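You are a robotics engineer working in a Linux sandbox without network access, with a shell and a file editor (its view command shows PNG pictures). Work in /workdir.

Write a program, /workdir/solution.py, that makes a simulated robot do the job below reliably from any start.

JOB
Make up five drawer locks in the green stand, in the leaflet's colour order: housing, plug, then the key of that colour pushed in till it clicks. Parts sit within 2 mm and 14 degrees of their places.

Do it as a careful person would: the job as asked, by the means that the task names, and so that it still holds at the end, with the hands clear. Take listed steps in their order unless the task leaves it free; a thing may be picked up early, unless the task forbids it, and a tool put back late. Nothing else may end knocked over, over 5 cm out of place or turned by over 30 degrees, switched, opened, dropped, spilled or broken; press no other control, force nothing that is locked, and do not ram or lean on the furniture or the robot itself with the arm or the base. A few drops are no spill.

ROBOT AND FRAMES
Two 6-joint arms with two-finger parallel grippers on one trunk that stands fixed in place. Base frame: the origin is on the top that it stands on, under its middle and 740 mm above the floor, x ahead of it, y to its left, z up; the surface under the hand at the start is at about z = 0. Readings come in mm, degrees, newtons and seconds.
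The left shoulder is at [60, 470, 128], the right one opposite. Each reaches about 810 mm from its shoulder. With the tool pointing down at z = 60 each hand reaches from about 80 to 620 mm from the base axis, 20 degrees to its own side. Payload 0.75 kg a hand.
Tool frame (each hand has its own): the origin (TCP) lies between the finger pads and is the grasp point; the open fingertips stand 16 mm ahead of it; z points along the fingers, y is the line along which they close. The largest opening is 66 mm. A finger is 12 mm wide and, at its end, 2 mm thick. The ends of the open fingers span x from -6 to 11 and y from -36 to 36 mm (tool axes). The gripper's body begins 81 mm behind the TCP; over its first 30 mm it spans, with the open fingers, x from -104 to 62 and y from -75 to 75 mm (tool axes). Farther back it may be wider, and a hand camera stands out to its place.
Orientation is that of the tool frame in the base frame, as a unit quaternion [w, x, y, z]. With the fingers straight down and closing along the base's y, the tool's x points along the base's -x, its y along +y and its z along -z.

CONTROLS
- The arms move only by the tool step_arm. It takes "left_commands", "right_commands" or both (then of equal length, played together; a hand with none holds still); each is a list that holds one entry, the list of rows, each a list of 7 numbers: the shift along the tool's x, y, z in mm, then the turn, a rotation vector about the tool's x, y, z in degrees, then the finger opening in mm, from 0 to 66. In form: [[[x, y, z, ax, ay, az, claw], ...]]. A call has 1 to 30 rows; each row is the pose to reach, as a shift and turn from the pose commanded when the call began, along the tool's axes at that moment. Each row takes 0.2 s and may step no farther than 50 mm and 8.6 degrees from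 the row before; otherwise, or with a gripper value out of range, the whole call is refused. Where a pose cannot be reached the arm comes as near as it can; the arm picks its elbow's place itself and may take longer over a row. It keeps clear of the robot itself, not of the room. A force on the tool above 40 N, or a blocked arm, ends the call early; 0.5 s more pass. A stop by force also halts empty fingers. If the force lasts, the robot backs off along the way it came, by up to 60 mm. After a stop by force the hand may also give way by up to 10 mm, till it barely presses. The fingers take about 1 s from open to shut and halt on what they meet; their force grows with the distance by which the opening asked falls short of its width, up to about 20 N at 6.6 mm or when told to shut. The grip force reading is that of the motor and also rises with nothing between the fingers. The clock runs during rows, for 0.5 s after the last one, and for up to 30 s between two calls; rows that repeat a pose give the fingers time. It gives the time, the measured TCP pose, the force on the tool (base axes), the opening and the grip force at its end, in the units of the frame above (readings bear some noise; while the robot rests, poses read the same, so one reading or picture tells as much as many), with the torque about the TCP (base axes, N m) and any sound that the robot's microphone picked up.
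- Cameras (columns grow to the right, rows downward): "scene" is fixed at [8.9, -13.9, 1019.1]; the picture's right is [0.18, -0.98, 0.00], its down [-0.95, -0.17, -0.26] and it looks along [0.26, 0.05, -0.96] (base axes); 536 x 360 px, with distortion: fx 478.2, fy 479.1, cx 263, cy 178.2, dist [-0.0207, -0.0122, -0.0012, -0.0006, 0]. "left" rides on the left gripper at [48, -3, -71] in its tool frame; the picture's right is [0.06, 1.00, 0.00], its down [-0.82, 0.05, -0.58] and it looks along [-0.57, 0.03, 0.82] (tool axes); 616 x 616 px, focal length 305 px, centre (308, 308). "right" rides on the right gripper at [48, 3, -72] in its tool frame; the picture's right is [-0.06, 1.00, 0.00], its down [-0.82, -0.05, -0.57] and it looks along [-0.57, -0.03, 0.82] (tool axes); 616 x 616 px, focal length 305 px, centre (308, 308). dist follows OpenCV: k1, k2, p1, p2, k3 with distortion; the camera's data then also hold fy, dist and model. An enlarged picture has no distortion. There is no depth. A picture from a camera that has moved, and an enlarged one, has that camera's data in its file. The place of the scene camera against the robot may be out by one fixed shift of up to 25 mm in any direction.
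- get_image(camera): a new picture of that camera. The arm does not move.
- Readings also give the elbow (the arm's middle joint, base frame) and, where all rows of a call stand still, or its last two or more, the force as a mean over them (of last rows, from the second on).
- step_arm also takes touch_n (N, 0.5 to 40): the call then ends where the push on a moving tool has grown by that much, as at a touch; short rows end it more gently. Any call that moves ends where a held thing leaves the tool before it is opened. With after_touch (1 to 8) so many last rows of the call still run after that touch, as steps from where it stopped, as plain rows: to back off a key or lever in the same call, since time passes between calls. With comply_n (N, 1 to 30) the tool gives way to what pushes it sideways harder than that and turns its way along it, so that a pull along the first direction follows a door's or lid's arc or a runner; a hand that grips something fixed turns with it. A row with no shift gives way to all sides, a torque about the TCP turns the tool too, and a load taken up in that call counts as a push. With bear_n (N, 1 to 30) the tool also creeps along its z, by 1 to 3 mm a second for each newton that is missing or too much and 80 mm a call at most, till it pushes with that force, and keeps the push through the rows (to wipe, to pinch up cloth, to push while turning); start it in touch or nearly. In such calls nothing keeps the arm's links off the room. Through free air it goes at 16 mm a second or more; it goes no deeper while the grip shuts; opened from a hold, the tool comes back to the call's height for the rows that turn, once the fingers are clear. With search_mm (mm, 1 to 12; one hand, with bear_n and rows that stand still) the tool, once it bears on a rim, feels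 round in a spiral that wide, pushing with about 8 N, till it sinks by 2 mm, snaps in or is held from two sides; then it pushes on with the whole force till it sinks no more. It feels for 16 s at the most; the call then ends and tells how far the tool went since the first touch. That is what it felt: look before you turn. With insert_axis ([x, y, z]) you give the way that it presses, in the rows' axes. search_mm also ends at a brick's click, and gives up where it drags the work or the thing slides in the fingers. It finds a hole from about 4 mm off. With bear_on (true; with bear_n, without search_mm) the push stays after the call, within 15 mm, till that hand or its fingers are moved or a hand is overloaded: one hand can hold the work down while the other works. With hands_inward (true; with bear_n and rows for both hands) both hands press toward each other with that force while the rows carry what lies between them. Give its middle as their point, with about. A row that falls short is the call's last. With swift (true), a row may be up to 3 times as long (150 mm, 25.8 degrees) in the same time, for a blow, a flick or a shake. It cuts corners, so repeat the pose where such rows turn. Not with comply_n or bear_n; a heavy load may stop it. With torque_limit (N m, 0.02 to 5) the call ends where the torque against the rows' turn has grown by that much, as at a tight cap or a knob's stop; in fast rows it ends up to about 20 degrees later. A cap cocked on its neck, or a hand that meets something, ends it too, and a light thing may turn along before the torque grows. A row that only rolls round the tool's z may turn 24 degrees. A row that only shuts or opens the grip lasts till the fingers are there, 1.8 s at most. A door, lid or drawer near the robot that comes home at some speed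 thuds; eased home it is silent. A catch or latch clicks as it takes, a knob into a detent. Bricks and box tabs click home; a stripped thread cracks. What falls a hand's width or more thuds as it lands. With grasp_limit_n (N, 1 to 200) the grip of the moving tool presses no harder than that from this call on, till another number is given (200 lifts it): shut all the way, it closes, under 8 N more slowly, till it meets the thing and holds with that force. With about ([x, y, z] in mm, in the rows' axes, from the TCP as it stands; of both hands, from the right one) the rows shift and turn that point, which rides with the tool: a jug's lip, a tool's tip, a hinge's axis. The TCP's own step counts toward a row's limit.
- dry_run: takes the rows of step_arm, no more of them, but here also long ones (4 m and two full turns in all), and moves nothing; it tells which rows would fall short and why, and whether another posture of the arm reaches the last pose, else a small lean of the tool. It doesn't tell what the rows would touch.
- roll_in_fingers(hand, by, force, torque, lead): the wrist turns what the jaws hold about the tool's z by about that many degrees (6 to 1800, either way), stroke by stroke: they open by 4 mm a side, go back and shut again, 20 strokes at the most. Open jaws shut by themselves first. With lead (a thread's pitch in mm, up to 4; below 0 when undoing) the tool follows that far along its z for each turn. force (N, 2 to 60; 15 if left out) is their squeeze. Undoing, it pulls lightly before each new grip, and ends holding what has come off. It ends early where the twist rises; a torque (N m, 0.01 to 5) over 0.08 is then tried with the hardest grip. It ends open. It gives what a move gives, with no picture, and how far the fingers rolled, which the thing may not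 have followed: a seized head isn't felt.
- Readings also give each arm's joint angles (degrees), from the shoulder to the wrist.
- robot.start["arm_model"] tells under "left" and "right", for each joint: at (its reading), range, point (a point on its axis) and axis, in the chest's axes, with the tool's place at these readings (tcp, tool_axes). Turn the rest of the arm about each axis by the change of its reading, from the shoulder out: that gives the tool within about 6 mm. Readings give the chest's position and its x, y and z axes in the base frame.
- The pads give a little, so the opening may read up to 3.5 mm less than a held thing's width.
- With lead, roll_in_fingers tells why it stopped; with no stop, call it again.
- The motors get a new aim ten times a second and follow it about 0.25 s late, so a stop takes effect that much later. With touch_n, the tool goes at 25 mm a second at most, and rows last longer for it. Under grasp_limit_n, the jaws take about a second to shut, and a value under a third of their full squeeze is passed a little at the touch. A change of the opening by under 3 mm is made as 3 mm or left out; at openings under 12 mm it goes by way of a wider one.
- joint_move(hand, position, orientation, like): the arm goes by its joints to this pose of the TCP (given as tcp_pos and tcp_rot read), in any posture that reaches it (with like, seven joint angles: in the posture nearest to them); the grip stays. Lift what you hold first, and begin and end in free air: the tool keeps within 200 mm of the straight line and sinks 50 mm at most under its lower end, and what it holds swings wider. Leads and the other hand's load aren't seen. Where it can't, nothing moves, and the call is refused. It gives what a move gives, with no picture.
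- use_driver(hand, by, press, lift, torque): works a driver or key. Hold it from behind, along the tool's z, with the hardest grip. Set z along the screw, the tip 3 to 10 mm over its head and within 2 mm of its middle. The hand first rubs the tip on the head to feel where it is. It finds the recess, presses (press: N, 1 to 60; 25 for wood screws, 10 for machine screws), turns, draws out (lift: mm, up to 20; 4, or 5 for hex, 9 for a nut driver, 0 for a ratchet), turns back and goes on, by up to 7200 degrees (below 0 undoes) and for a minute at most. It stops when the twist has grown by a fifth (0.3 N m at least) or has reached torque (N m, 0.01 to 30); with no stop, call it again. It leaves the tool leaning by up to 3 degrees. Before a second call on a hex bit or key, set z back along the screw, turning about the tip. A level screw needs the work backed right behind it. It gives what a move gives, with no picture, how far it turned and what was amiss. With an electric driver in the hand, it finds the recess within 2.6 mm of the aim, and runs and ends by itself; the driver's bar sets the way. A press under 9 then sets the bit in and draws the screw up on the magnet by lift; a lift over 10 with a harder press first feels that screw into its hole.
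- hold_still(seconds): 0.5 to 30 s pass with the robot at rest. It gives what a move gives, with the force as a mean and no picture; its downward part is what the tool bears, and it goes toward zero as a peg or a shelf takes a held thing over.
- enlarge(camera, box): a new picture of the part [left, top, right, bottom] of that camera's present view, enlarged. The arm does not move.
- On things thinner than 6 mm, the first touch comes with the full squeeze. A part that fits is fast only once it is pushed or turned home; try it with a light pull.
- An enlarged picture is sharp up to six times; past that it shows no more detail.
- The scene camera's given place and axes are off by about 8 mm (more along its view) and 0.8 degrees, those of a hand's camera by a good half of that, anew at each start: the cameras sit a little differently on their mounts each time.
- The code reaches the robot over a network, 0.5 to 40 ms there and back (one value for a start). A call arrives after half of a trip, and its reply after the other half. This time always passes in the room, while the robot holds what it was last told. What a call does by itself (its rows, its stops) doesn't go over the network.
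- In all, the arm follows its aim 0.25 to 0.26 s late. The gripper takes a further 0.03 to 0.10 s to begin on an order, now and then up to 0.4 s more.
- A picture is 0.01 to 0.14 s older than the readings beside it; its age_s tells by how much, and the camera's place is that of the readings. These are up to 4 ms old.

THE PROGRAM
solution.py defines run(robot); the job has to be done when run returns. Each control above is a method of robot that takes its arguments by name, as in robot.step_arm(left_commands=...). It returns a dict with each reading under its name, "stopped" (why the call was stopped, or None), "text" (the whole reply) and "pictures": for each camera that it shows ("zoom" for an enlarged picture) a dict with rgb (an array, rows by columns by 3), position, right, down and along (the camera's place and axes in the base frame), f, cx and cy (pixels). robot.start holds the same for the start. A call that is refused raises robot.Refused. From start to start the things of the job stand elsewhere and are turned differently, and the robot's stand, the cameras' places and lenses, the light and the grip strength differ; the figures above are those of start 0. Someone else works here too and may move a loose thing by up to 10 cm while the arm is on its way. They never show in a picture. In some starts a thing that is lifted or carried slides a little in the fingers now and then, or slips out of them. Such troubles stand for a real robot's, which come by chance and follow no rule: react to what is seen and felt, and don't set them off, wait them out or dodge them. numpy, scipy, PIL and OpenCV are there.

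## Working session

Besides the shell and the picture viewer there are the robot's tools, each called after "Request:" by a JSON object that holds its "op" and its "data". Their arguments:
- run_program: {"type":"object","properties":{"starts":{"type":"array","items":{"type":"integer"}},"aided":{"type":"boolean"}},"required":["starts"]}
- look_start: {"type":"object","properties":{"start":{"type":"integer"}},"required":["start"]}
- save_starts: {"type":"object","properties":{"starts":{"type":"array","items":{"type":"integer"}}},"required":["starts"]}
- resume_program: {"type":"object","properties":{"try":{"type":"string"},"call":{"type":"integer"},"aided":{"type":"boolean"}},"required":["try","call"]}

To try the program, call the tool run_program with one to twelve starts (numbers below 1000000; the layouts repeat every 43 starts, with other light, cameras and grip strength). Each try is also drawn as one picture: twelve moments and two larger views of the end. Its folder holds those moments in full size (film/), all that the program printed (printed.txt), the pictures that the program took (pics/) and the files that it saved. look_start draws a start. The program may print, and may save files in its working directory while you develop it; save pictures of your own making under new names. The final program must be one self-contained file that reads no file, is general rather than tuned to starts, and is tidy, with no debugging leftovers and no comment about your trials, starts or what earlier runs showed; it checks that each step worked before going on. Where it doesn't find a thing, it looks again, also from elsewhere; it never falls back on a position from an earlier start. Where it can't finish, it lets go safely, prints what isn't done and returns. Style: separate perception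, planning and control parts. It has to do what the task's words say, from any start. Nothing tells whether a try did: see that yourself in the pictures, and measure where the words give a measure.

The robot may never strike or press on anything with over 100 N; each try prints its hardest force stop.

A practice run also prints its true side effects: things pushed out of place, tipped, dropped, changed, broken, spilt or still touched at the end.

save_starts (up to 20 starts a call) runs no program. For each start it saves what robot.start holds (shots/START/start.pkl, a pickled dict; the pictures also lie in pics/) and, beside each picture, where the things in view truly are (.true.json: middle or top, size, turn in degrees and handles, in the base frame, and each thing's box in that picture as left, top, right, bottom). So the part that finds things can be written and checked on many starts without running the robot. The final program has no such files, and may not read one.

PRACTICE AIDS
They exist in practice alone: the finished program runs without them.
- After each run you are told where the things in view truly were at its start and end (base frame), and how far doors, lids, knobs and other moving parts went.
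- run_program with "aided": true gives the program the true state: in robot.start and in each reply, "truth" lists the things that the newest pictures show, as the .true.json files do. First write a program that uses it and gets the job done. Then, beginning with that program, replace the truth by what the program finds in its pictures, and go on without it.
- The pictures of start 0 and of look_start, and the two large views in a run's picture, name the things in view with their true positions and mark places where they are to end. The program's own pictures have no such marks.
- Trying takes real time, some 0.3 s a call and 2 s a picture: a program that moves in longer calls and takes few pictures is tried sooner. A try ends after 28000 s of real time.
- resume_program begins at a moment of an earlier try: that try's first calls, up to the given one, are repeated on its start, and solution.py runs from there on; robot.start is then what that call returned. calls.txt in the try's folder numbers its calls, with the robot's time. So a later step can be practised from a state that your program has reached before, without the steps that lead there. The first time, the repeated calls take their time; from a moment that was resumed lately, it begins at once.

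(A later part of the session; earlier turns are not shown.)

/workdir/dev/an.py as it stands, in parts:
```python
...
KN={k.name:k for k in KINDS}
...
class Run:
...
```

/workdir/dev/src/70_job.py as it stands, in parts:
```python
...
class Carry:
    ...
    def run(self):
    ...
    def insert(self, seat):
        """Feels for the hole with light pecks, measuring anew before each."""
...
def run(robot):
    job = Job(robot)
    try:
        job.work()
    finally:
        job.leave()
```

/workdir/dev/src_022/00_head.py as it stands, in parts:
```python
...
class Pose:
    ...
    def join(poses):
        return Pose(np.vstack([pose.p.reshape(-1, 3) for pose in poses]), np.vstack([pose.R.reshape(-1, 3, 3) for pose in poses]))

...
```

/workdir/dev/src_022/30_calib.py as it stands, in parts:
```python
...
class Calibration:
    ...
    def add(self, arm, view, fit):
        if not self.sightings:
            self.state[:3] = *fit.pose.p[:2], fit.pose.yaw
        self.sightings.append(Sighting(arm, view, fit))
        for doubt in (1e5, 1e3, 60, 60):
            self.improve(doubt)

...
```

Request:
{"op": "run_program", "data": {"starts": [30,2,5,10,19,25], "aided": true}}

```text
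start 30: the program ran to its end; ended at 1066 s after 809 calls; force stops 0; side effects: none; picture: runs/023_start30/film.png
truly, at the start (base frame, mm): drawer lock housing middle [314.0, 91.0, 12.0], turned 133.0 degrees; green-capped plug middle [426.0, 256.0, 17.0], turned -171.0 degrees; drawer lock housing middle [204.0, 250.0, 12.0], turned 22.0 degrees; blue-capped plug middle [226.0, 109.0, 7.0], turned -100.0 degrees; drawer lock housing middle [158.0, 260.0, 12.0], turned -70.0 degrees; white-capped plug middle [191.0, 111.0, 17.0], turned -128.0 degrees; drawer lock housing middle [231.0, 145.0, 12.0], turned -165.0 degrees; red-capped plug middle [162.0, 384.0, 17.0], turned -44.0 degrees; drawer lock housing middle [327.0, -66.0, 12.0], turned -152.0 degrees; yellow-capped plug middle [160.0, 160.0, 17.0], turned 77.0 degrees; green key middle [156.0, -192.0, 31.0], turned -79.0 degrees; blue key middle [177.0, -298.0, 31.0], turned -79.0 degrees; white key middle [163.0, -227.0, 31.0], turned -79.0 degrees; red key middle [149.0, -157.0, 31.0], turned -79.0 degrees; yellow key middle [170.0, -263.0, 31.0], turned -79.0 degrees; leaflet middle [494.0, -52.0, 133.0], turned -94.0 degrees
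truly, at the end (base frame, mm): drawer lock housing middle [265.0, -80.0, 35.0], turned 90.0 degrees; green-capped plug middle [266.0, 70.0, 34.0], turned -87.0 degrees; drawer lock housing middle [265.0, 20.0, 35.0], turned 90.0 degrees; blue-capped plug middle [265.0, 20.0, 34.0], turned -92.0 degrees; drawer lock housing middle [265.0, 70.0, 35.0], turned -90.0 degrees; white-capped plug middle [265.0, -30.0, 34.0], turned -89.0 degrees; drawer lock housing middle [265.0, -30.0, 35.0], turned -90.0 degrees; red-capped plug middle [265.0, -80.0, 34.0], turned 90.0 degrees; drawer lock housing middle [265.0, -130.0, 35.0], turned 90.0 degrees; yellow-capped plug middle [265.0, -130.0, 34.0], turned 90.0 degrees; green key middle [266.0, 70.0, 50.0], turned -87.0 degrees; blue key middle [265.0, 20.0, 50.0], turned -92.0 degrees; white key middle [266.0, -30.0, 50.0], turned -89.0 degrees; red key middle [265.0, -80.0, 50.0], turned -88.0 degrees; yellow key middle [265.0, -130.0, 50.0], turned -90.0 degrees; shell board middle [231.0, 287.0, 6.0], turned -83.0 degrees
All five locks are made up.

start 2: the program ran to its end; ended at 1282 s after 900 calls; force stops 0; side effects: none; picture: runs/023_start2/film.png
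truly, at the start (base frame, mm): drawer lock housing middle [223.0, 310.0, 12.0], turned -21.0 degrees; green-capped plug middle [186.0, 123.0, 17.0], turned 100.0 degrees; drawer lock housing middle [212.0, -7.0, 12.0], turned -33.0 degrees; blue-capped plug middle [415.0, 39.0, 17.0], turned 145.0 degrees; drawer lock housing middle [437.0, -10.0, 12.0], turned 26.0 degrees; white-capped plug middle [473.0, 210.0, 17.0], turned -8.0 degrees; drawer lock housing middle [248.0, 240.0, 24.0], turned 121.0 degrees; red-capped plug middle [371.0, 11.0, 17.0], turned -76.0 degrees; drawer lock housing middle [208.0, 74.0, 12.0], turned 24.0 degrees; yellow-capped plug middle [290.0, 115.0, 7.0], turned 7.0 degrees; green key middle [217.0, -220.0, 31.0], turned -67.0 degrees; white key middle [231.0, -253.0, 31.0], turned -67.0 degrees; red key middle [203.0, -187.0, 31.0], turned -67.0 degrees; yellow key middle [245.0, -286.0, 31.0], turned -67.0 degrees; shell board middle [253.0, 148.0, 6.0], turned -93.0 degrees; plug holder middle [385.0, 210.0, 12.0], turned -90.0 degrees
truly, at the end (base frame, mm): drawer lock housing middle [315.0, 20.0, 35.0], turned 90.0 degrees; drawer lock housing middle [315.0, -180.0, 35.0], turned 90.0 degrees; blue-capped plug middle [316.0, -30.0, 34.0], turned -87.0 degrees; drawer lock housing middle [315.0, -130.0, 35.0], turned 90.0 degrees; white-capped plug middle [315.0, -80.0, 34.0], turned -92.0 degrees; drawer lock housing middle [315.0, -30.0, 35.0], turned -90.0 degrees; red-capped plug middle [315.0, -130.0, 34.0], turned 89.0 degrees; drawer lock housing middle [315.0, -80.0, 35.0], turned -90.0 degrees; yellow-capped plug middle [315.0, -180.0, 34.0], turned -87.0 degrees; green key middle [316.0, 20.0, 50.0], turned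 -93.0 degrees; blue key middle [316.0, -30.0, 50.0], turned -88.0 degrees; white key middle [316.0, -80.0, 50.0], turned -92.0 degrees; red key middle [315.0, -130.0, 50.0], turned -90.0 degrees; yellow key middle [315.0, -180.0, 50.0], turned -86.0 degrees; key holder middle [232.0, -251.0, 16.0], turned -67.0 degrees; plug holder middle [385.0, 210.0, 12.0], turned -90.0 degrees
the housing sits badly in the fingers
a housing is no longer where it was seen
All five locks are made up.

start 5: the program ran to its end; ended at 991 s after 763 calls; force stops 0; side effects: none; picture: runs/023_start5/film.png
truly, at the start (base frame, mm): drawer lock housing middle [107.0, 350.0, 12.0], turned 43.0 degrees; green-capped plug middle [88.0, 212.0, 17.0], turned 130.0 degrees; drawer lock housing middle [293.0, 412.0, 12.0], turned -126.0 degrees; blue-capped plug middle [64.0, 292.0, 17.0], turned 91.0 degrees; drawer lock housing middle [130.0, 146.0, 10.0], turned -177.0 degrees; white-capped plug middle [67.0, 32.0, 17.0], turned -14.0 degrees; drawer lock housing middle [178.0, 217.0, 12.0], turned -80.0 degrees; red-capped plug middle [267.0, -82.0, 17.0], turned -94.0 degrees; drawer lock housing middle [305.0, 158.0, 12.0], turned 132.0 degrees; yellow-capped plug middle [250.0, 28.0, 17.0], turned -39.0 degrees; green key middle [276.0, -262.0, 31.0], turned -76.0 degrees; blue key middle [303.0, -367.0, 31.0], turned -76.0 degrees; white key middle [285.0, -297.0, 31.0], turned -76.0 degrees; red key middle [267.0, -228.0, 31.0], turned -76.0 degrees; yellow key middle [294.0, -332.0, 31.0], turned -76.0 degrees; sealed carton middle [520.0, -496.0, 98.0], turned -91.0 degrees
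truly, at the end (base frame, mm): drawer lock housing middle [165.0, 20.0, 35.0], turned 90.0 degrees; drawer lock housing middle [165.0, 70.0, 35.0], turned -90.0 degrees; blue-capped plug middle [165.0, 20.0, 34.0], turned 93.0 degrees; drawer lock housing middle [165.0, -130.0, 35.0], turned -90.0 degrees; white-capped plug middle [165.0, -30.0, 34.0], turned 91.0 degrees; drawer lock housing middle [165.0, -30.0, 35.0], turned -90.0 degrees; red-capped plug middle [165.0, -80.0, 34.0], turned -89.0 degrees; drawer lock housing middle [165.0, -80.0, 35.0], turned -90.0 degrees; yellow-capped plug middle [165.0, -130.0, 34.0], turned -90.0 degrees; green key middle [165.0, 70.0, 51.0], turned -90.0 degrees; blue key middle [165.0, 20.0, 50.0], turned -88.0 degrees; white key middle [165.0, -30.0, 50.0], turned -90.0 degrees; red key middle [165.0, -80.0, 50.0], turned -91.0 degrees; yellow key middle [166.0, -130.0, 50.0], turned -90.0 degrees; sealed carton middle [520.0, -496.0, 98.0], turned -91.0 degrees; key holder middle [286.0, -294.0, 16.0], turned -75.0 degrees
All five locks are made up.

start 10: the program ran to its end; ended at 1275 s after 921 calls; force stops 0; side effects: none; picture: runs/023_start10/film.png
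truly, at the start (base frame, mm): drawer lock housing middle [440.0, 355.0, 12.0], turned 51.0 degrees; green-capped plug middle [431.0, 44.0, 17.0], turned -57.0 degrees; drawer lock housing middle [244.0, 105.0, 12.0], turned -148.0 degrees; blue-capped plug middle [389.0, 243.0, 17.0], turned 138.0 degrees; drawer lock housing middle [363.0, 190.0, 12.0], turned 109.0 degrees; white-capped plug middle [224.0, 309.0, 17.0], turned 116.0 degrees; drawer lock housing middle [273.0, 486.0, 12.0], turned 65.0 degrees; red-capped plug middle [343.0, 21.0, 17.0], turned 141.0 degrees; drawer lock housing middle [233.0, 470.0, 12.0], turned 90.0 degrees; yellow-capped plug middle [306.0, 390.0, 29.0], turned 126.0 degrees; green key middle [219.0, -196.0, 31.0], turned -76.0 degrees; blue key middle [245.0, -301.0, 31.0], turned -76.0 degrees; white key middle [228.0, -231.0, 31.0], turned -76.0 degrees; red key middle [210.0, -161.0, 31.0], turned -76.0 degrees; yellow key middle [236.0, -266.0, 31.0], turned -76.0 degrees; plug holder middle [385.0, 360.0, 12.0], turned -90.0 degrees
truly, at the end (base frame, mm): drawer lock housing middle [315.0, 70.0, 35.0], turned 90.0 degrees; green-capped plug middle [315.0, 170.0, 34.0], turned 88.0 degrees; drawer lock housing middle [315.0, -30.0, 35.0], turned 91.0 degrees; blue-capped plug middle [315.0, 120.0, 34.0], turned 91.0 degrees; drawer lock housing middle [315.0, 20.0, 35.0], turned 89.0 degrees; white-capped plug middle [315.0, 70.0, 34.0], turned 88.0 degrees; red-capped plug middle [316.0, 20.0, 34.0], turned 92.0 degrees; drawer lock housing middle [315.0, 120.0, 35.0], turned 90.0 degrees; yellow-capped plug middle [315.0, -30.0, 34.0], turned 94.0 degrees; green key middle [316.0, 170.0, 50.0], turned -92.0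 degrees; blue key middle [315.0, 120.0, 50.0], turned -91.0 degrees; white key middle [316.0, 70.0, 50.0], turned -91.0 degrees; red key middle [316.0, 20.0, 50.0], turned -89.0 degrees; yellow key middle [316.0, -30.0, 50.0], turned -85.0 degrees; shell board middle [316.0, 357.0, 6.0], turned -87.0 degrees; plug holder middle [385.0, 360.0, 12.0], turned -90.0 degrees
no grasp fits a plug
the right arm was stopped: stopped in row 3 (right hand): the held thing left the tool; the commanded pose is now the measured one
All five locks are made up.

start 19: the program ran to its end; ended at 953 s after 698 calls; force stops 0; side effects: none; picture: runs/023_start19/film.png
truly, at the start (base frame, mm): drawer lock housing middle [445.0, 289.0, 12.0], turned -68.0 degrees; green-capped plug middle [279.0, 96.0, 17.0], turned -88.0 degrees; drawer lock housing middle [363.0, 376.0, 12.0], turned -63.0 degrees; blue-capped plug middle [443.0, 112.0, 17.0], turned -123.0 degrees; drawer lock housing middle [275.0, 64.0, 10.0], turned -3.0 degrees; white-capped plug middle [355.0, 93.0, 17.0], turned -23.0 degrees; drawer lock housing middle [193.0, 310.0, 12.0], turned 70.0 degrees; red-capped plug middle [354.0, 45.0, 17.0], turned -3.0 degrees; drawer lock housing middle [442.0, 228.0, 12.0], turned 20.0 degrees; yellow-capped plug middle [447.0, -55.0, 17.0], turned -80.0 degrees; green key middle [203.0, -234.0, 31.0], turned -69.0 degrees; blue key middle [241.0, -335.0, 31.0], turned -69.0 degrees; white key middle [216.0, -267.0, 31.0], turned -69.0 degrees; red key middle [190.0, -200.0, 31.0], turned -69.0 degrees; yellow key middle [228.0, -301.0, 31.0], turned -69.0 degrees; plug holder middle [385.0, 210.0, 12.0], turned -90.0 degrees
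truly, at the end (base frame, mm): drawer lock housing middle [315.0, -80.0, 35.0], turned -90.0 degrees; drawer lock housing middle [315.0, 20.0, 35.0], turned -90.0 degrees; blue-capped plug middle [315.0, -30.0, 34.0], turned -92.0 degrees; drawer lock housing middle [315.0, -180.0, 35.0], turned 90.0 degrees; white-capped plug middle [316.0, -80.0, 34.0], turned -93.0 degrees; drawer lock housing middle [315.0, -30.0, 35.0], turned 90.0 degrees; red-capped plug middle [315.0, -130.0, 34.0], turned 87.0 degrees; drawer lock housing middle [315.0, -130.0, 35.0], turned 90.0 degrees; yellow-capped plug middle [316.0, -180.0, 34.0], turned -87.0 degrees; green key middle [316.0, 20.0, 50.0], turned -90.0 degrees; blue key middle [315.0, -30.0, 50.0], turned -92.0 degrees; white key middle [316.0, -80.0, 50.0], turned -93.0 degrees; red key middle [315.0, -130.0, 50.0], turned -93.0 degrees; yellow key middle [316.0, -180.0, 50.0], turned 93.0 degrees; key holder middle [216.0, -262.0, 16.0], turned -68.0 degrees; shell board middle [200.0, 234.0, 6.0], turned -110.0 degrees
the right arm was stopped: stopped in row 2 (right hand): the held thing left the tool; the commanded pose is now the measured one
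All five locks are made up.

start 25: the program ran to its end; ended at 984 s after 759 calls; force stops 0; side effects: none; picture: runs/023_start25/film.png
truly, at the start (base frame, mm): drawer lock housing middle [394.0, 372.0, 12.0], turned 40.0 degrees; green-capped plug middle [292.0, 330.0, 17.0], turned -28.0 degrees; drawer lock housing middle [278.0, -36.0, 12.0], turned -170.0 degrees; blue-capped plug middle [351.0, 363.0, 17.0], turned -76.0 degrees; drawer lock housing middle [171.0, 90.0, 24.0], turned -162.0 degrees; white-capped plug middle [221.0, 353.0, 17.0], turned 34.0 degrees; drawer lock housing middle [391.0, 25.0, 12.0], turned 19.0 degrees; red-capped plug middle [434.0, 226.0, 17.0], turned -17.0 degrees; drawer lock housing middle [458.0, -52.0, 12.0], turned 19.0 degrees; yellow-capped plug middle [173.0, -4.0, 7.0], turned -178.0 degrees; green key middle [345.0, -318.0, 31.0], turned -87.0 degrees; blue key middle [350.0, -426.0, 31.0], turned -87.0 degrees; white key middle [347.0, -354.0, 31.0], turned -87.0 degrees; red key middle [344.0, -282.0, 31.0], turned -87.0 degrees; yellow key middle [349.0, -390.0, 31.0], turned -87.0 degrees; plug holder middle [385.0, 210.0, 12.0], turned -90.0 degrees
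truly, at the end (base frame, mm): drawer lock housing middle [315.0, 20.0, 35.0], turned 89.0 degrees; drawer lock housing middle [315.0, -130.0, 35.0], turned -90.0 degrees; drawer lock housing middle [315.0, -30.0, 35.0], turned -91.0 degrees; white-capped plug middle [316.0, -80.0, 34.0], turned -89.0 degrees; drawer lock housing middle [315.0, -80.0, 35.0], turned -90.0 degrees; red-capped plug middle [315.0, -130.0, 34.0], turned -94.0 degrees; drawer lock housing middle [315.0, -180.0, 35.0], turned -90.0 degrees; yellow-capped plug middle [315.0, -180.0, 34.0], turned 90.0 degrees; green key middle [316.0, 20.0, 50.0], turned -88.0 degrees; blue key middle [316.0, -30.0, 50.0], turned -91.0 degrees; white key middle [316.0, -80.0, 50.0], turned -90.0 degrees; red key middle [316.0, -131.0, 50.0], turned -94.0 degrees; yellow key middle [316.0, -180.0, 51.0], turned -91.0 degrees; key holder middle [351.0, -352.0, 16.0], turned -86.0 degrees; plug holder middle [385.0, 210.0, 12.0], turned -90.0 degrees; sealed carton middle [670.0, -546.0, 98.0], turned -91.0 degrees
the way down to a plug is blocked
All five locks are made up.
```

```bash
cd /workdir; export OMP_NUM_THREADS=1 OPENBLAS_NUM_THREADS=1; cp -r dev/src dev/src_023; cat > dev/mis.py <<'E'
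# context of each mishap, and anything out of the ordinary
import sys,subprocess,glob,re
for d in sorted(sum([glob.glob('runs/%s*'%a) for a in sys.argv[1:]],[])):
    L=subprocess.run(['python3','dev/tl.py',d],capture_output=True,text=True).stdout.split('\n'); print('==',d); keep=set()
    for k,l in enumerate(L):
        if '!!' in l: keep|={k-1,k}
        if l.count('peck')>2 or 'BARRED' in l or re.search(r'H\d+\(.*\d\d\.\d',l): keep.add(k)
    for k in sorted(keep): print(L[k][:420])
E
python3 dev/mis.py 023
```

```text
== runs/023_start10
330 c117 t189 PICK housing l c37 (310.0 166.7 63.5) lean18 2nd72(0.0 0.1 -0.2) g(-0.1 0.7 0.6) H59 SEAT c41 H64(-0.3 0.0 0.8 -0.0 -0.0 -14.8) S61 SEAT c42 H65 S50 H69 S49 peck5.1(0.4 -0.4) drv4.9 S54 IN66/79(0.0 -0.0 -0.0 -0.1) 
500 c192 t283 PICK housing l c30 (445.0 350.8 24.1) lean1 2nd62(-0.2 -0.5 -1.1) g(0.0 0.8 -1.3) H53 SEAT c43 H66 S59 H68 S58 peck0.8(1.1 0.0) H64(-0.1 -0.0 0.2 -0.5 3.2 11.4) S57 peck0.3(-0.3 -0.9) H69(0.1 0.0 -0.1 0.5 -4.1 0.5) S59 peck7.1(0.1 -0.1) drv5.0 S60 IN64/69(0.0 0.2 0.1 0.7) 
1097 c456 t640 PICK plug l c117 (340.7 18.1 33.0) lean22 S66 saw[pr63/0] 
1111 !!no grasp fits a plug S62 IN28/24(-1.6 -6.0 8.9 -4.0) S54 IN24/17(-1.4 4.2 10.7 -3.6) 
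1179 c483 t704 PICK plug l c124 (341.2 18.1 32.9) lean13 2nd53(-0.1 0.4 -1.1) g(-0.2 -0.8 -10.4) H66(-0.4 0.1 1.0 -4.3 6.0 15.9) REST(220.0 180.0 33.0) c92 H65 down(-0.9 1.5 -1.6) 
1313 c546 t784 PICK plug l c33 (311.0 387.9 45.0) lean2 2nd48(0.9 0.5 -2.2) g(-0.6 -0.2 -0.1) H47(0.6 0.1 -1.9 -0.2 3.4 -0.8) SEAT c43 H47 S56 H47(-0.9 0.0 2.0 0.9 -6.3 1.2) S54 peck14.6(1.2 0.3) drv4.2 S47 IN58/67(-0.1 0.7 -3.0 3.5) 
1666 c685 t970 PICK key r c0 (225.6 -231.7 59.0) lean19 2nd64(-0.1 0.4 -0.7) g(0.7 0.1 0.7) H65 SEAT c5 STOP stopped in row 3 (right hand): the held thing left the tool; 
1700 !!the right arm was stopped: stopped in row 3 (right hand): the held thing left the tool; the commanded pose is now the measured one 
1836 c754 t1082 PICK key r c45 (370.5 -196.3 2.7) lean43 2nd53(-0.2 0.3 -1.5) g(0.0 -0.2 -0.5) H64(6.1 -0.2 4.8 -0.3 -0.8 0.4) SEAT c18 H63 S72 H69 S73 peck-0.0(-0.1 1.1) H68 S74 peck0.1(0.7 0.8) H70 S63 peck6.6(-0.1 -0.2) <snap> drv0.6 S49 IN69/64(-1.2 0.3 -0.8 -0.4) 
2069 c860 t1205 PICK key r c-4 (235.8 -268.4 59.0) lean3 2nd67(-0.3 1.3 -1.9) g(0.5 -1.0 -1.4) H79 SEAT c4 H76 S55 H76 S56 peck0.5(0.1 1.7) H77 S58 peck0.5(0.7 1.1) H78 S59 peck8.0(-0.7 0.1) <snap> drv-0.4 S56 IN77/82(-0.8 0.8 -1.6 1.0) 
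== runs/023_start19
1503 c628 t839 PICK key r c-6 (229.3 -295.3 59.0) lean3 2nd69(-0.1 0.5 -1.1) g(0.6 -0.5 -0.6) STOP stopped in row 2 (right hand): the held thing left the tool; 
1530 !!the right arm was stopped: stopped in row 2 (right hand): the held thing left the tool; the commanded pose is now the measured one 
== runs/023_start2
537 c202 t304 PICK housing r c30 (214.6 -9.1 24.0) lean0 2nd69(0.2 -0.3 0.0) g(0.4 -0.1 -0.0) H58 SEAT c41 H69 S78 H79(-0.4 0.0 -0.2 1.0 9.7 -0.1) S78 peck11.3(-5.7 0.7) drv6.2 S55 IN40/45(-0.6 -0.3 3.3 6.5) 
602 c233 t344 PICK housing r c78 (319.5 -136.4 53.6) lean2 2nd31(0.4 -0.2 2.6) g(-0.2 0.3 0.0) H54(-9.9 -0.5 1.6 5.3 46.8 8.9) SEAT cinf 
653 !!the housing sits badly in the fingers S64 IN28/26(-1.7 -2.2 5.4 3.5) S66 IN28/26(-1.9 0.8 0.8 4.9) 
730 c278 t395 PICK housing r c55 (437.7 -15.1 24.0) lean10 saw[pb70/54] 
747 !!a housing is no longer where it was seen 
== runs/023_start25
1096 c461 t614 PICK plug r c156 (168.4 -20.2 6.3) lean38 2nd46(-1.2 0.5 -2.6) 
1122 !!the way down to a plug is blocked 
== runs/023_start30
343 c119 t186 PICK housing l c36 (206.4 248.6 24.1) lean1 2nd55(0.0 -0.1 0.3) g(-0.3 0.1 0.5) H59 SEAT c41 H64(-0.2 -0.0 1.6 0.4 0.3 -15.0) S60 SEAT c40 H62 S57 H67 S55 peck0.3(0.8 -1.0) H68 S56 peck6.5(0.1 0.6) drv3.3 S56 IN66/78(-0.0 -0.3 0.2 -0.8) 
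1698 c666 t906 PICK key r c-9 (163.5 -225.7 59.0) lean1 2nd66(-0.0 0.5 -1.1) g(0.3 0.4 0.1) H73 SEAT c2 H76 S62 H72 S59 peck0.6(0.4 1.0) H73 S62 peck1.3(0.5 1.1) H77 S63 peck6.3(0.2 -0.2) <snap> drv-1.3 S58 IN77/80(-0.1 0.3 -0.6 1.2) 
== runs/023_start5
743 c301 t421 PICK housing l c118 (350.9 268.4 10.8) lean44 2nd53(-0.4 0.3 -1.4) g(0.3 0.1 -1.6) H69(0.3 0.0 -0.3 -7.4 -0.0 -7.3) REST(300.0 -20.0 24.0) c113 H63 down(0.5 0.1 -1.0) 
```

```bash
cd /workdir; export OMP_NUM_THREADS=1 OPENBLAS_NUM_THREADS=1; python3 dev/tl.py 023_start2 535 760 -v | cut -c1-300; python3 dev/tl.py 023_start10 240 332 -v| cut -c1-300;  python3 dev/tl.py 023_start10 1090 1240 -v| cut -c1-300; python3 - <<'E'
import sys; sys.path.insert(0,'dev')
from an import *
R=Run('023_start2')
print([(i,list(kw)[0]) for i,(n,kw,r) in enumerate(R.log) if n=='note' and 537<i<760 and list(kw)[0] in ('held','seated','second','inspected')])
E
```

```text
saw[hr80/2] 
537 c202 t304 PICK housing r c30 (214.6 -9.1 24.0) lean0 
   cr(0.2 -0.5 9.2) F(0.1 1.4 2.1) sh1.8 
   cr(-0.4 -0.5 0.2) F(0.6 0.7 3.2) sh-1.0 2nd69(0.2 -0.3 0.0) 
   cr(-0.0 -1.6 7.7) F(0.1 -2.8 2.3) sh-1.8 
   cr(0.2 0.1 4.4) F(0.0 0.0 2.0) sh0.7 
   cr(0.3 -0.1 0.3) F(0.0 0.4 2.1) sh-0.1 g(0.4 -0.1 -0.0) H58(0.4 -0.1 0.2 -1.0 -0.9 0.1) SEAT c41 H69(0.1 0.0 -0.1 0.0 0.9 -0.2) S78(0.0 0.1 -0.2) H79(-0.4 0.0 -0.2 1.0 9.7 -0.1) S78(0.4 -0.0 -0.1) 
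   cr(2.9 0.5 2.8) F(4.0 1.4 13.0) sh0.4 
   cr(2.9 0.5 2.7) F(5.0 2.9 13.5) sh1.9 
   cr(1.5 0.8 1.0) F(5.1 1.6 14.0) sh2.3 
   cr(1.5 0.8 0.9) F(7.0 4.0 16.1) sh0.9 
   cr(-5.7 0.7 -5.8) F(4.2 4.2 8.0) sh-4.8 peck11.3(-5.7 0.7) 
   cr(-1.9 -0.3 -0.4) F(-0.4 0.5 18.5) sh-0.4 drv6.2 S55(0.6 -0.0 -0.6) IN40/45(-0.6 -0.3 3.3 6.5) 
596 c231 t338 PICK housing r c234 (314.5 -133.2 50.4) lean0 S59(0.4 0.1 -0.0) IN37/39(2.6 4.6 6.5 13.8) 
602 c233 t344 PICK housing r c78 (319.5 -136.4 53.6) lean2 
   cr(-0.7 -0.1 7.3) F(-1.1 -0.9 2.3) sh-1.8 
   cr(0.6 -0.5 0.1) F(0.2 0.2 2.0) sh0.1 2nd31(0.4 -0.2 2.6) 
   cr(0.4 -0.1 7.6) F(1.5 0.2 2.7) sh0.5 
   cr(-0.4 1.0 3.9) F(1.0 1.3 2.3) sh0.3 
   cr(-0.1 0.9 -0.6) F(0.3 0.1 2.3) sh-0.6 g(-0.2 0.3 0.0) H54(-9.9 -0.5 1.6 5.3 46.8 8.9) SEAT cinf 
   cr(-0.3 1.4 34.8) F(-0.3 1.5 2.8) sh-0.8 
   cr(-0.1 1.3 30.1) F(-0.2 0.9 2.5) sh-0.7 
   cr(-0.1 1.4 25.9) F(-0.4 0.8 2.5) sh-0.2 
   cr(0.1 1.6 21.4) F(-0.3 0.2 3.1) sh-0.5 
   cr(-0.2 1.7 16.3) F(-0.2 -1.0 1.8) sh-1.1 
   cr(-0.1 1.4 11.8) F(0.5 -1.2 2.5) sh-0.5 
   cr(0.2 1.5 7.9) F(-0.4 2.0 2.4) sh0.1 
   cr(0.3 1.7 5.9) F(0.4 0.4 8.2) sh2.0 
   cr(0.6 2.8 5.5) F(0.0 -0.7 10.1) sh5.6 
653 !!the housing sits badly in the fingers S64(0.1 -0.2 -0.2) IN28/26(-1.7 -2.2 5.4 3.5) S66(1.0 0.7 0.9) IN28/26(-1.9 0.8 0.8 4.9) 
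729 SURVEY 12 parts 3 boards 
730 c278 t395 PICK housing r c55 (437.7 -15.1 24.0) lean10 saw[pb70/54] 
747 !!a housing is no longer where it was seen 
saw[hg68/42 hb74/1] 
252 c79 t140 PICK housing l c30 (280.5 485.2 24.4) lean1 
   cr(0.1 0.1 4.6) F(0.5 0.6 3.3) sh-1.1 
   cr(-0.1 -0.1 -1.1) F(0.1 -0.6 2.9) sh-1.1 2nd61(-0.2 -0.1 -0.4) 
   cr(0.0 0.3 8.6) F(-0.1 -0.2 3.0) sh-0.5 
   cr(0.0 0.0 3.8) F(0.9 0.8 3.2) sh-0.8 
   cr(-0.7 0.1 -0.8) F(0.9 -0.3 2.9) sh-0.8 g(-0.5 -0.3 -0.0) H46(0.1 0.1 0.0 -0.1 -0.5 0.2) SEAT c42 H69(-0.1 0.0 0.2 -0.3 0.5 -0.1) S57(0.5 -0.4 -0.5) H69(-0.1 -0.0 0.1 -0.1 0.1 -0.1) S59(0.4 -0.1 -0.4) 
   cr(0.7 1.3 6.0) F(-0.4 0.3 0.9) sh-1.6 
   cr(1.0 0.8 5.5) F(-1.2 1.3 7.9) sh1.5 
   cr(0.4 -0.5 4.8) F(-1.1 1.2 9.6) sh2.8 
   cr(-2.3 -0.7 3.1) F(-2.1 2.6 11.4) sh3.1 
   cr(-2.4 -1.4 2.5) F(-5.5 3.0 12.5) sh1.4 
   cr(-1.2 -1.8 1.0) F(-4.8 1.7 12.2) sh1.9 
   cr(-0.8 -0.4 -1.5) F(-3.7 0.9 12.9) sh-1.5 peck7.0(-0.8 -0.4) 
   cr(1.0 -0.3 3.6) F(-2.4 0.7 7.3) sh-0.8 
   cr(0.7 -0.3 0.1) F(-3.1 -1.0 7.7) sh0.1 drv5.6 S43(0.2 -0.1 -0.1) IN70/75(-0.6 -6.4 16.6 1.8) 
323 c114 t179 PICK housing l c47 (309.6 167.8 63.6) lean15 S40(-0.1 -1.2 0.1) IN70/80(0.6 -6.0 16.4 1.9) 
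330 c117 t189 PICK housing l c37 (310.0 166.7 63.5) lean18 
saw[pr51/1] 
1097 c456 t640 PICK plug l c117 (340.7 18.1 33.0) lean22 S66(-1.5 -0.1 -0.8) saw[pr63/0] 
1111 !!no grasp fits a plug S62(-0.4 0.5 1.2) IN28/24(-1.6 -6.0 8.9 -4.0) S54(-0.6 0.6 -0.3) IN24/17(-1.4 4.2 10.7 -3.6) 
1168 SURVEY 7 parts 3 boards 
1169 c481 t691 PICK plug l c104 (341.4 18.5 33.0) lean10 S61(-0.6 0.4 -0.6) saw[pr52/0] 
1179 c483 t704 PICK plug l c124 (341.2 18.1 32.9) lean13 
   cr(-0.3 0.2 4.6) F(2.7 -2.4 2.8) sh-4.1 
   cr(0.0 0.5 -3.2) F(0.7 0.2 2.7) sh-3.2 2nd53(-0.1 0.4 -1.1) 
   cr(-0.6 0.6 1.5) F(-4.7 4.7 -0.1) sh-5.8 
   cr(0.4 1.1 -4.6) F(0.5 -0.9 1.2) sh-4.6 g(-0.2 -0.8 -10.4) H66(-0.4 0.1 1.0 -4.3 6.0 15.9) REST(220.0 180.0 33.0) c92 H65(0.0 -0.0 -0.1 -0.2 -0.4 0.5) 
   cr(-1.2 1.6 7.9) F(-1.4 -0.3 1.6) sh0.0 
   cr(-1.4 2.0 4.7) F(0.9 -1.2 2.0) sh-1.1 
   cr(-1.0 1.7 2.5) F(0.4 -0.7 4.7) sh-0.2 
   cr(-1.0 1.7 2.4) F(-0.2 -1.6 11.9) sh1.9 
   cr(-0.9 1.6 2.4) F(-1.0 1.2 14.1) sh3.8 down(-0.9 1.5 -1.6) 
1224 c508 t736 PICK plug l c39 (219.1 181.5 33.0) lean0 saw[pr60/1] 
1233 c510 t739 PICK plug l c27 (219.3 182.2 33.0) lean0 
   cr(0.4 -0.2 5.8) F(0.4 -0.5 3.3) sh0.1 
   cr(-0.0 -0.2 -1.4) F(0.8 -0.9 2.5) sh-1.4 
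[(546, 'second'), (560, 'held'), (565, 'held'), (570, 'held'), (595, 'seated'), (601, 'seated'), (611, 'second'), (627, 'held'), (658, 'seated'), (663, 'seated'), (743, 'inspected')]
```

```bash
cd /workdir; export OMP_NUM_THREADS=1 OPENBLAS_NUM_THREADS=1; cat > dev/pk.py <<'E'
from an import *
K=sys.argv[1]; lead=KN[K].lead
for d in sorted(sum([glob.glob('runs/%s*'%a) for a in sys.argv[2:]],[])):
    R=Run(d); seq=[]; out=[]
    for i,(n,kw,r) in enumerate(R.log):
        if n=='step_arm':
            side='left' if 'left_commands' in kw else 'right'; F=r[side+'_contact_force'][2]; z=r[side+'_tcp_pos'][2]
        if n!='note': continue
        if 'refit' in kw: seq=['[%.0fN]'%F]; z0=z
        if 'settle' in kw: seq.append('s%.1f'%np.hypot(*kw['settle'][:2]))
        if 'creep' in kw: seq.append('%.1f:%.0fN/%.1f'%(lead+1-kw['creep'][2],kw['force'][2],np.hypot(*kw['creep'][:2])))
        if 'peck' in kw and kw['kind']==K: out.append('%s %d %s d0=%.1f '%(d[5:],i,side[0],kw['depth']-(z0-z))+' '.join(seq))
        if 'seated' in kw and kw['kind']==K and out and '=>' not in out[-1]: out[-1]+=' => %.1f'%kw['off'][2]
    print('\n'.join(out))
E
python3 dev/pk.py housing 023 022_start6 022_start31
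```

```text
022_start31 317 l d0=-6.2 [2N] s1.1 s1.1 s0.8 -2.2:2N/0.5 0.1:2N/0.9 1.7:3N/0.1 3.6:2N/0.4 5.1:2N/0.2 => -0.3
022_start31 399 l d0=-5.6 [3N] s1.0 s1.2 s1.3 -0.9:2N/0.7 1.0:3N/0.4 3.7:3N/0.1 6.0:1N/0.3 => -0.1
022_start31 480 l d0=-5.3 [2N] s1.0 s1.0 s0.8 0.1:2N/0.4 0.9:1N/0.3 2.7:2N/0.8 5.0:2N/0.6 => -0.8
022_start31 568 l d0=-1.5 [1N] s2.5 s1.9 s1.5 0.4:5N/1.1 1.9:0N/0.9 3.1:3N/0.5 3.5:2N/0.8 5.6:2N/0.3 => -0.3
022_start31 652 l d0=-4.6 [1N] s1.0 s2.1 s0.7 -0.2:2N/1.9 1.8:-1N/0.3 1.7:1N/0.7 3.2:1N/0.8 7.7:2N/0.3 => -0.1
022_start6 327 l d0=-3.8 [1N] s0.6 s0.5 s0.8 -0.5:3N/0.8 0.6:8N/0.6 3.3:2N/0.6 4.9:3N/0.7 6.4:2N/0.5 => -0.3
022_start6 511 l d0=-5.6 [2N] s1.0 s0.8 s0.8 -1.2:1N/0.2 0.0:6N/1.1 0.4:9N/0.8 0.5:10N/0.8
022_start6 536 l d0=-6.3 [2N] s1.2 s1.2 s0.5 -3.4:2N/0.5 -2.2:2N/0.6 -0.0:2N/0.7 2.8:2N/0.5 3.8:2N/0.3 5.8:3N/0.3 => 0.2
022_start6 612 l d0=-4.1 [2N] s0.6 s0.6 s0.7 -0.4:2N/0.6 0.7:4N/0.5 3.8:3N/0.4 6.6:2N/0.4 => -0.3
022_start6 690 l d0=-0.7 [12N] s2.3 s2.4 s2.2 3.0:11N/2.4 3.6:15N/1.9 4.0:17N/1.5 4.1:18N/1.6 => 0.5
022_start6 769 r d0=-3.6 [2N] s1.0 s1.0 s0.7 -0.6:3N/1.9 -0.4:9N/1.8 0.5:7N/1.1 1.0:10N/1.9
022_start6 794 r d0=-10.4 [2N] s1.9 s0.7 s0.1 -3.1:1N/0.3 -1.6:3N/0.3 -0.6:6N/0.4 0.4:4N/0.0 3.6:2N/0.2 5.1:2N/0.3 => 0.1
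023_start10 309 l d0=-6.3 [2N] s1.6 s1.1 s1.2 -0.5:1N/1.5 -0.0:8N/1.3 0.7:10N/0.6 2.4:11N/2.5 3.0:12N/2.8 4.5:12N/2.1 7.0:13N/0.9 => 16.6
023_start10 386 l d0=-7.3 [4N] s1.7 s0.7 s1.3 -4.3:2N/1.5 -2.0:1N/1.3 -0.1:2N/0.9 2.2:3N/0.5 5.1:3N/0.6 => -0.0
023_start10 472 l d0=-6.5 [3N] s2.5 s1.2 s1.1 -2.1:2N/2.0 0.2:2N/0.8 2.7:4N/0.4 5.5:2N/0.1 => 0.4
023_start10 559 l d0=-6.5 [2N] s0.5 s1.6 s1.4 -3.3:1N/1.8 -0.9:2N/0.6 0.3:4N/0.2 0.3:8N/0.3 0.8:10N/1.1
023_start10 582 l d0=-3.7 [0N] s1.0 s0.9 s1.4 -3.3:1N/1.0 -1.4:3N/1.1 0.0:5N/0.9 0.1:8N/0.8 0.3:8N/1.0
023_start10 605 l d0=-3.7 [1N] s1.0 s1.1 s0.8 -3.6:2N/1.5 -1.0:1N/0.0 2.8:3N/0.2 4.6:3N/0.1 7.1:2N/0.2 => 0.1
023_start10 682 l d0=-6.3 [2N] s3.0 s1.6 s1.4 -1.0:1N/0.8 -0.7:2N/0.7 1.2:3N/0.8 3.3:3N/0.2 4.7:2N/0.3 7.4:2N/0.2 => 0.2
023_start10 762 l d0=-4.4 [1N] s1.3 s0.8 s1.6 0.8:3N/0.4 1.8:0N/1.1 3.6:2N/0.4 3.9:2N/0.4 7.5:2N/0.4 => 0.1
023_start19 301 l d0=-1.7 [3N] s0.4 s2.0 s0.7 0.5:3N/0.5 3.3:2N/0.5 5.9:1N/0.8 => -0.0
023_start19 377 l d0=0.4 [0N] s1.4 s0.4 s0.4 3.4:1N/0.8 6.2:2N/0.2 => -0.1
023_start19 461 l d0=0.1 [8N] s2.5 s0.8 s1.9 -0.0:4N/1.5 -0.0:2N/1.4 3.5:0N/1.5 9.5:0N/1.4 => 0.5
023_start19 543 l d0=-4.6 [2N] s0.8 s0.6 s0.4 -2.3:3N/1.2 1.2:0N/0.5 3.0:2N/0.2 4.2:2N/0.3 6.4:2N/0.3 => 0.2
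023_start19 676 r d0=-0.2 [10N] s0.4 s0.3 s0.3 5.4:3N/0.8 => -0.1
023_start2 321 l d0=-6.9 [1N] s1.5 s0.6 s0.9 -4.7:2N/0.3 -3.9:2N/0.3 -2.2:3N/0.9 -0.2:7N/0.2 0.6:9N/1.2 0.7:10N/1.5 1.1:14N/2.0
023_start2 344 l d0=-9.7 [1N] s1.1 s1.7 s0.5 -7.7:2N/0.8 -3.9:2N/0.7 -0.7:2N/0.7 2.5:2N/0.3 5.4:2N/0.4 => -0.0
023_start2 423 l d0=-3.1 [2N] s0.6 s1.2 s1.0 3.7:-1N/0.2 6.3:3N/0.7 => 0.1
023_start2 508 r d0=-6.5 [2N] s1.7 s1.1 s1.0 -1.3:1N/1.3 0.2:2N/0.3 0.9:3N/0.3 3.5:2N/0.4 5.6:2N/0.6 => -0.2
023_start2 584 r d0=2.8 [9N] s0.3 2.7:13N/3.0 2.8:14N/2.9 4.5:14N/1.7 4.6:16N/1.7 11.3:8N/5.8 => 3.3
023_start2 875 r d0=-4.6 [3N] s2.1 s0.8 s0.7 -0.8:2N/1.4 -0.2:8N/1.6 -0.1:6N/1.1 -0.0:9N/0.9
023_start2 898 r d0=-5.9 [1N] s0.4 s0.9 s1.2 -3.1:2N/0.3 -0.8:2N/0.3 1.6:3N/0.5 3.6:2N/0.3 6.4:1N/0.4 => -0.1
023_start2 1053 r d0=1.0 [10N] s0.7 s0.7 s0.6 6.7:3N/0.7 => -0.5
023_start25 297 l d0=-4.7 [2N] s1.1 s0.3 s0.5 -0.4:1N/1.7 0.4:1N/0.7 1.5:8N/1.4 1.6:9N/1.4
023_start25 314 l d0=-4.4 [2N] s2.4 s0.1 1.2:1N/0.3 3.8:3N/0.6 6.2:2N/0.0 => -0.5
023_start25 397 l d0=-7.2 [1N] s1.4 s1.6 s0.5 -4.5:0N/1.4 -1.6:0N/0.1 0.1:2N/0.4 3.8:1N/0.4 8.4:2N/0.4 => -0.2
023_start25 474 r d0=-8.9 [1N] -6.3:2N/0.5 -3.8:2N/0.9 -1.0:1N/0.2 1.6:3N/0.5 3.0:3N/0.5 5.2:2N/0.2 => 0.0
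023_start25 558 r d0=-4.2 [3N] s1.9 s1.2 s0.6 -1.8:2N/3.5 -1.2:-0N/1.9 -1.1:6N/0.9 -1.0:10N/1.3
023_start25 579 r d0=-5.4 [3N] s2.1 s1.8 s1.8 -0.3:0N/0.7 1.4:2N/0.6 3.8:3N/0.4 6.3:2N/0.2 => 0.1
023_start25 718 r d0=-5.4 [2N] s1.2 s0.6 s0.5 -2.2:2N/0.3 0.1:2N/0.5 2.1:2N/0.6 4.3:2N/0.4 5.2:2N/0.4 => -0.0
023_start30 313 l d0=-1.4 [1N] s1.0 s0.4 s1.4 2.5:2N/0.4 4.8:2N/0.1 6.5:2N/0.3 => -0.2
023_start30 400 l d0=-4.9 [2N] s3.7 s1.7 s1.9 -1.6:1N/0.8 0.3:2N/1.1 0.3:7N/1.2 0.3:6N/1.3
023_start30 419 l d0=-5.5 [3N] s0.7 s1.3 s0.7 1.1:3N/0.8 3.7:3N/0.2 6.5:2N/0.6 => 0.2
023_start30 498 l d0=-5.9 [2N] s2.1 s1.3 s1.5 1.1:1N/0.6 5.4:2N/0.4 => -0.1
023_start30 577 l d0=1.8 [-2N] 2.3:1N/0.1 2.8:2N/0.3 5.4:1N/0.3 => 0.1
023_start30 653 r d0=-4.7 [2N] -2.6:3N/0.6 -0.8:3N/0.5 1.9:2N/0.5 3.6:2N/0.5 5.6:3N/0.7 => -0.1
023_start5 318 l d0=-4.9 [2N] s0.2 -1.7:1N/1.1 -0.4:4N/0.8 0.4:10N/0.7 0.5:11N/0.8 0.7:16N/1.0
023_start5 341 l d0=-5.5 [2N] s0.3 s1.0 s0.6 -2.4:2N/0.6 -1.0:3N/0.8 1.0:3N/0.5 4.4:2N/0.1 6.3:2N/0.4 => -0.2
023_start5 490 l d0=-6.6 [2N] s1.3 s0.2 -2.8:1N/0.9 -1.4:2N/0.5 0.4:4N/0.2 2.9:2N/0.6 4.7:2N/0.2 6.5:2N/0.1 => -0.1
023_start5 570 l d0=-6.3 [3N] s2.0 s0.8 s0.6 -1.9:1N/1.0 -0.1:4N/1.3 -0.1:7N/1.2 0.0:12N/1.2
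023_start5 585 l d0=-0.5 [2N] s1.1 s0.7 s0.4 5.9:-0N/0.5 => -0.0
023_start5 662 l d0=-0.7 [-1N] s0.4 s1.0 s0.5 0.3:2N/0.7 4.7:3N/0.4 9.8:2N/0.4 => 0.3
023_start5 858 r d0=-2.8 [3N] s0.7 s0.8 s1.5 0.6:3N/0.6 2.4:3N/0.5 4.6:3N/0.2 7.2:2N/0.1 => -0.3
```

```bash
cd /workdir; export OMP_NUM_THREADS=1 OPENBLAS_NUM_THREADS=1; python3 dev/pv.py 023_start2 570 595 601 611 627 743; python3 dev/pk.py plug 023 | cut -c1-200
```

```text
023_start10 846 l d0=-4.0 [3N] s0.5 s0.6 s0.9 -0.3:1N/0.6 2.3:2N/0.7 3.7:2N/1.2 5.7:2N/0.5 8.3:3N/0.3 11.4:3N/0.5 => -2.3
023_start10 932 l d0=-7.2 [3N] s2.0 s1.1 s0.6 -4.6:2N/0.7 -2.0:2N/0.2 0.0:2N/0.3 3.3:3N/0.2 6.4:2N/1.2 9.1:2N/0.9 12.0:3N/0.6 => -2.2
023_start10 1018 l d0=-6.7 [3N] s0.7 s2.1 s0.4 -2.5:2N/1.0 0.1:2N/0.3 2.9:2N/0.9 3.9:2N/1.6 5.2:2N/1.0 7.7:2N/0.3 9.2:3N/0.0 11.8:2N/0.3 => 0.2
023_start10 1286 l d0=-2.4 [1N] s3.0 s1.9 s0.3 0.1:2N/0.9 5.1:2N/1.3 8.1:2N/0.6 10.4:2N/0.5 12.2:2N/0.6 => -2.1
023_start10 1366 l d0=3.3 [1N] s2.3 s1.1 s0.8 0.9:0N/0.5 0.7:0N/1.9 7.1:2N/0.5 10.2:1N/1.5 14.6:2N/1.3 => -3.0
023_start19 756 l d0=-5.0 [2N] s1.7 s0.3 s0.2 -0.4:2N/0.5 1.7:3N/0.3 4.7:2N/0.7 6.7:3N/0.5 10.2:-1N/1.0 11.9:1N/0.5 => -2.1
023_start19 842 l d0=0.2 [0N] s2.4 s0.7 s0.6 -0.4:2N/0.6 2.1:1N/0.2 4.2:2N/0.3 6.1:1N/0.2 8.3:2N/0.8 12.4:2N/0.8 => -1.5
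023_start19 930 l d0=1.7 [0N] 1.1:0N/0.4 0.8:-1N/0.2 5.4:0N/0.4 5.9:1N/0.2 10.6:0N/0.3 10.3:-2N/0.3 8.8:1N/0.6 8.8:-1N/0.5 13.4:2N/0.6 => 0.7
023_start19 1022 r d0=-5.1 [3N] s1.5 s1.1 s0.7 -2.8:3N/1.1 -0.7:4N/0.4 1.8:2N/0.4 3.6:2N/0.6 5.9:3N/0.3 6.6:5N/0.5 10.2:2N/0.6 10.9:2N/0.4 11.5:2N/0.2 => -1.7
023_start19 1104 r d0=-5.7 [2N] -3.3:3N/1.1 -2.0:2N/1.1 0.7:2N/0.3 2.6:2N/0.7 4.2:3N/0.5 6.5:3N/0.6 8.0:3N/0.6 10.0:3N/0.6 11.8:2N/0.8 => -2.3
023_start2 1132 l d0=-4.2 [1N] s2.5 s1.3 s1.1 0.5:2N/1.9 2.2:1N/0.9 5.2:0N/0.5 9.2:2N/0.3 11.7:2N/0.8 => -1.7
023_start2 1207 l d0=4.0 [1N] s1.4 s1.1 s0.3 9.2:1N/0.4 10.5:-1N/0.6 13.2:0N/0.7 => -1.6
023_start2 1297 l d0=-4.8 [-1N] s0.6 s1.3 s0.2 -6.4:0N/0.6 -2.3:1N/0.1 -1.0:1N/0.9 -0.1:2N/0.7 1.5:1N/1.5 4.4:2N/0.7 5.7:2N/0.6 12.3:-1N/0.9 => 0.5
023_start2 1393 r d0=-6.7 [3N] s1.1 s0.6 s1.8 -3.2:2N/1.7 -2.4:2N/1.0 -0.5:2N/0.3 2.6:2N/0.5 3.6:2N/0.7 6.0:3N/0.7 8.2:2N/0.1 10.0:2N/0.9 11.9:2N/0.6 => -1.3
023_start2 1672 r d0=-4.7 [3N] s1.8 s0.0 -1.8:2N/0.1 -0.1:2N/0.3 2.4:2N/0.5 4.0:3N/0.7 6.4:3N/1.2 8.0:3N/0.6 10.9:3N/0.5 13.3:3N/0.4 => -2.1
023_start25 800 l d0=-5.0 [1N] s0.6 s0.3 s0.2 -0.8:2N/1.2 0.6:2N/0.5 3.3:3N/0.1 6.0:2N/0.9 9.0:1N/0.4 12.8:2N/0.2 => -1.4
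023_start25 892 l d0=-7.7 [2N] s4.3 s3.5 s1.2 -7.7:2N/0.7 -6.5:-1N/0.9 -3.6:0N/0.7 0.4:0N/0.3 3.2:1N/0.3 5.4:1N/1.0 6.2:3N/1.2 7.6:2N/0.9 8.5:-0N/0.4 13.0:1N/0.8 => -1.9
023_start25 978 l d0=0.3 [1N] s1.4 s2.0 s1.2 0.7:2N/1.7 0.5:-1N/0.2 1.7:0N/0.7 6.6:0N/0.4 7.9:0N/0.7 8.4:0N/0.5 10.5:-0N/0.8 12.4:1N/1.0 => 0.4
023_start25 1065 l d0=-4.6 [3N] s1.9 s2.2 s0.4 2.1:0N/1.0 2.6:2N/0.7 3.9:2N/1.5 8.1:2N/0.3 10.1:1N/0.5 11.4:2N/1.0 => -0.4
023_start25 1286 r d0=-5.5 [3N] s0.8 s1.0 s1.1 -2.1:2N/0.7 0.2:2N/0.5 2.9:2N/1.1 5.5:1N/0.6 8.2:2N/0.9 10.5:2N/0.3 11.5:2N/0.2 => -2.2
023_start30 733 l d0=-0.6 [3N] s0.9 s0.7 s0.5 3.5:1N/1.1 6.2:2N/0.8 9.7:1N/0.4 13.0:2N/0.5 => -1.9
023_start30 1167 l d0=1.7 [0N] s1.9 s1.0 s1.9 4.3:-1N/1.9 7.3:0N/0.7 10.4:3N/0.6 12.6:3N/0.5 => -2.6
023_start30 1241 l d0=-2.6 [2N] s1.3 s0.6 s0.4 3.4:3N/1.1 6.4:-0N/0.5 9.9:2N/0.5 11.6:3N/0.2 => 0.1
023_start30 1322 l d0=7.5 [2N] s2.5 s1.6 s1.5 7.8:0N/0.8 9.9:2N/0.6 12.4:1N/0.6 => -2.7
023_start30 1469 r d0=-6.6 [2N] s0.7 s1.0 s0.9 -3.9:1N/0.8 -1.9:3N/0.4 -0.1:3N/0.3 2.8:2N/0.4 4.7:2N/0.4 7.1:3N/0.7 8.8:2N/0.6 10.6:3N/0.5 11.3:3N/0.4 => -2.0
023_start5 945 l d0=-6.4 [4N] s0.6 s0.4 s0.2 -2.8:3N/0.9 -0.2:2N/0.4 2.0:2N/0.4 4.7:2N/0.5 6.7:2N/0.5 8.8:2N/0.6 10.6:2N/0.5 11.5:3N/0.4 => -1.7
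023_start5 1026 l d0=-0.3 [2N] s3.0 s0.9 s1.9 0.7:2N/0.5 2.6:3N/0.9 5.3:3N/0.7 7.6:4N/0.8 10.7:3N/0.5 13.4:3N/0.5 => -1.8
023_start5 1116 l d0=-5.8 [2N] s2.1 s1.8 s0.4 -3.1:2N/2.0 1.3:1N/1.5 2.1:2N/0.4 3.7:3N/0.4 5.3:4N/0.8 7.5:3N/0.4 9.3:2N/0.5 10.8:2N/0.4 13.1:3N/0.7 => 0.4
023_start5 1197 r d0=2.2 [3N] s0.5 s1.1 s1.0 8.1:2N/0.7 9.9:4N/0.7 12.8:1N/0.3 => -1.7
023_start5 1279 r d0=-4.1 [3N] s0.4 s0.3 -2.1:3N/0.1 0.2:2N/0.2 2.6:2N/0.3 4.2:3N/0.9 6.5:3N/0.3 7.3:3N/0.4 10.6:3N/0.8 11.9:1N/0.4 => -1.9
```

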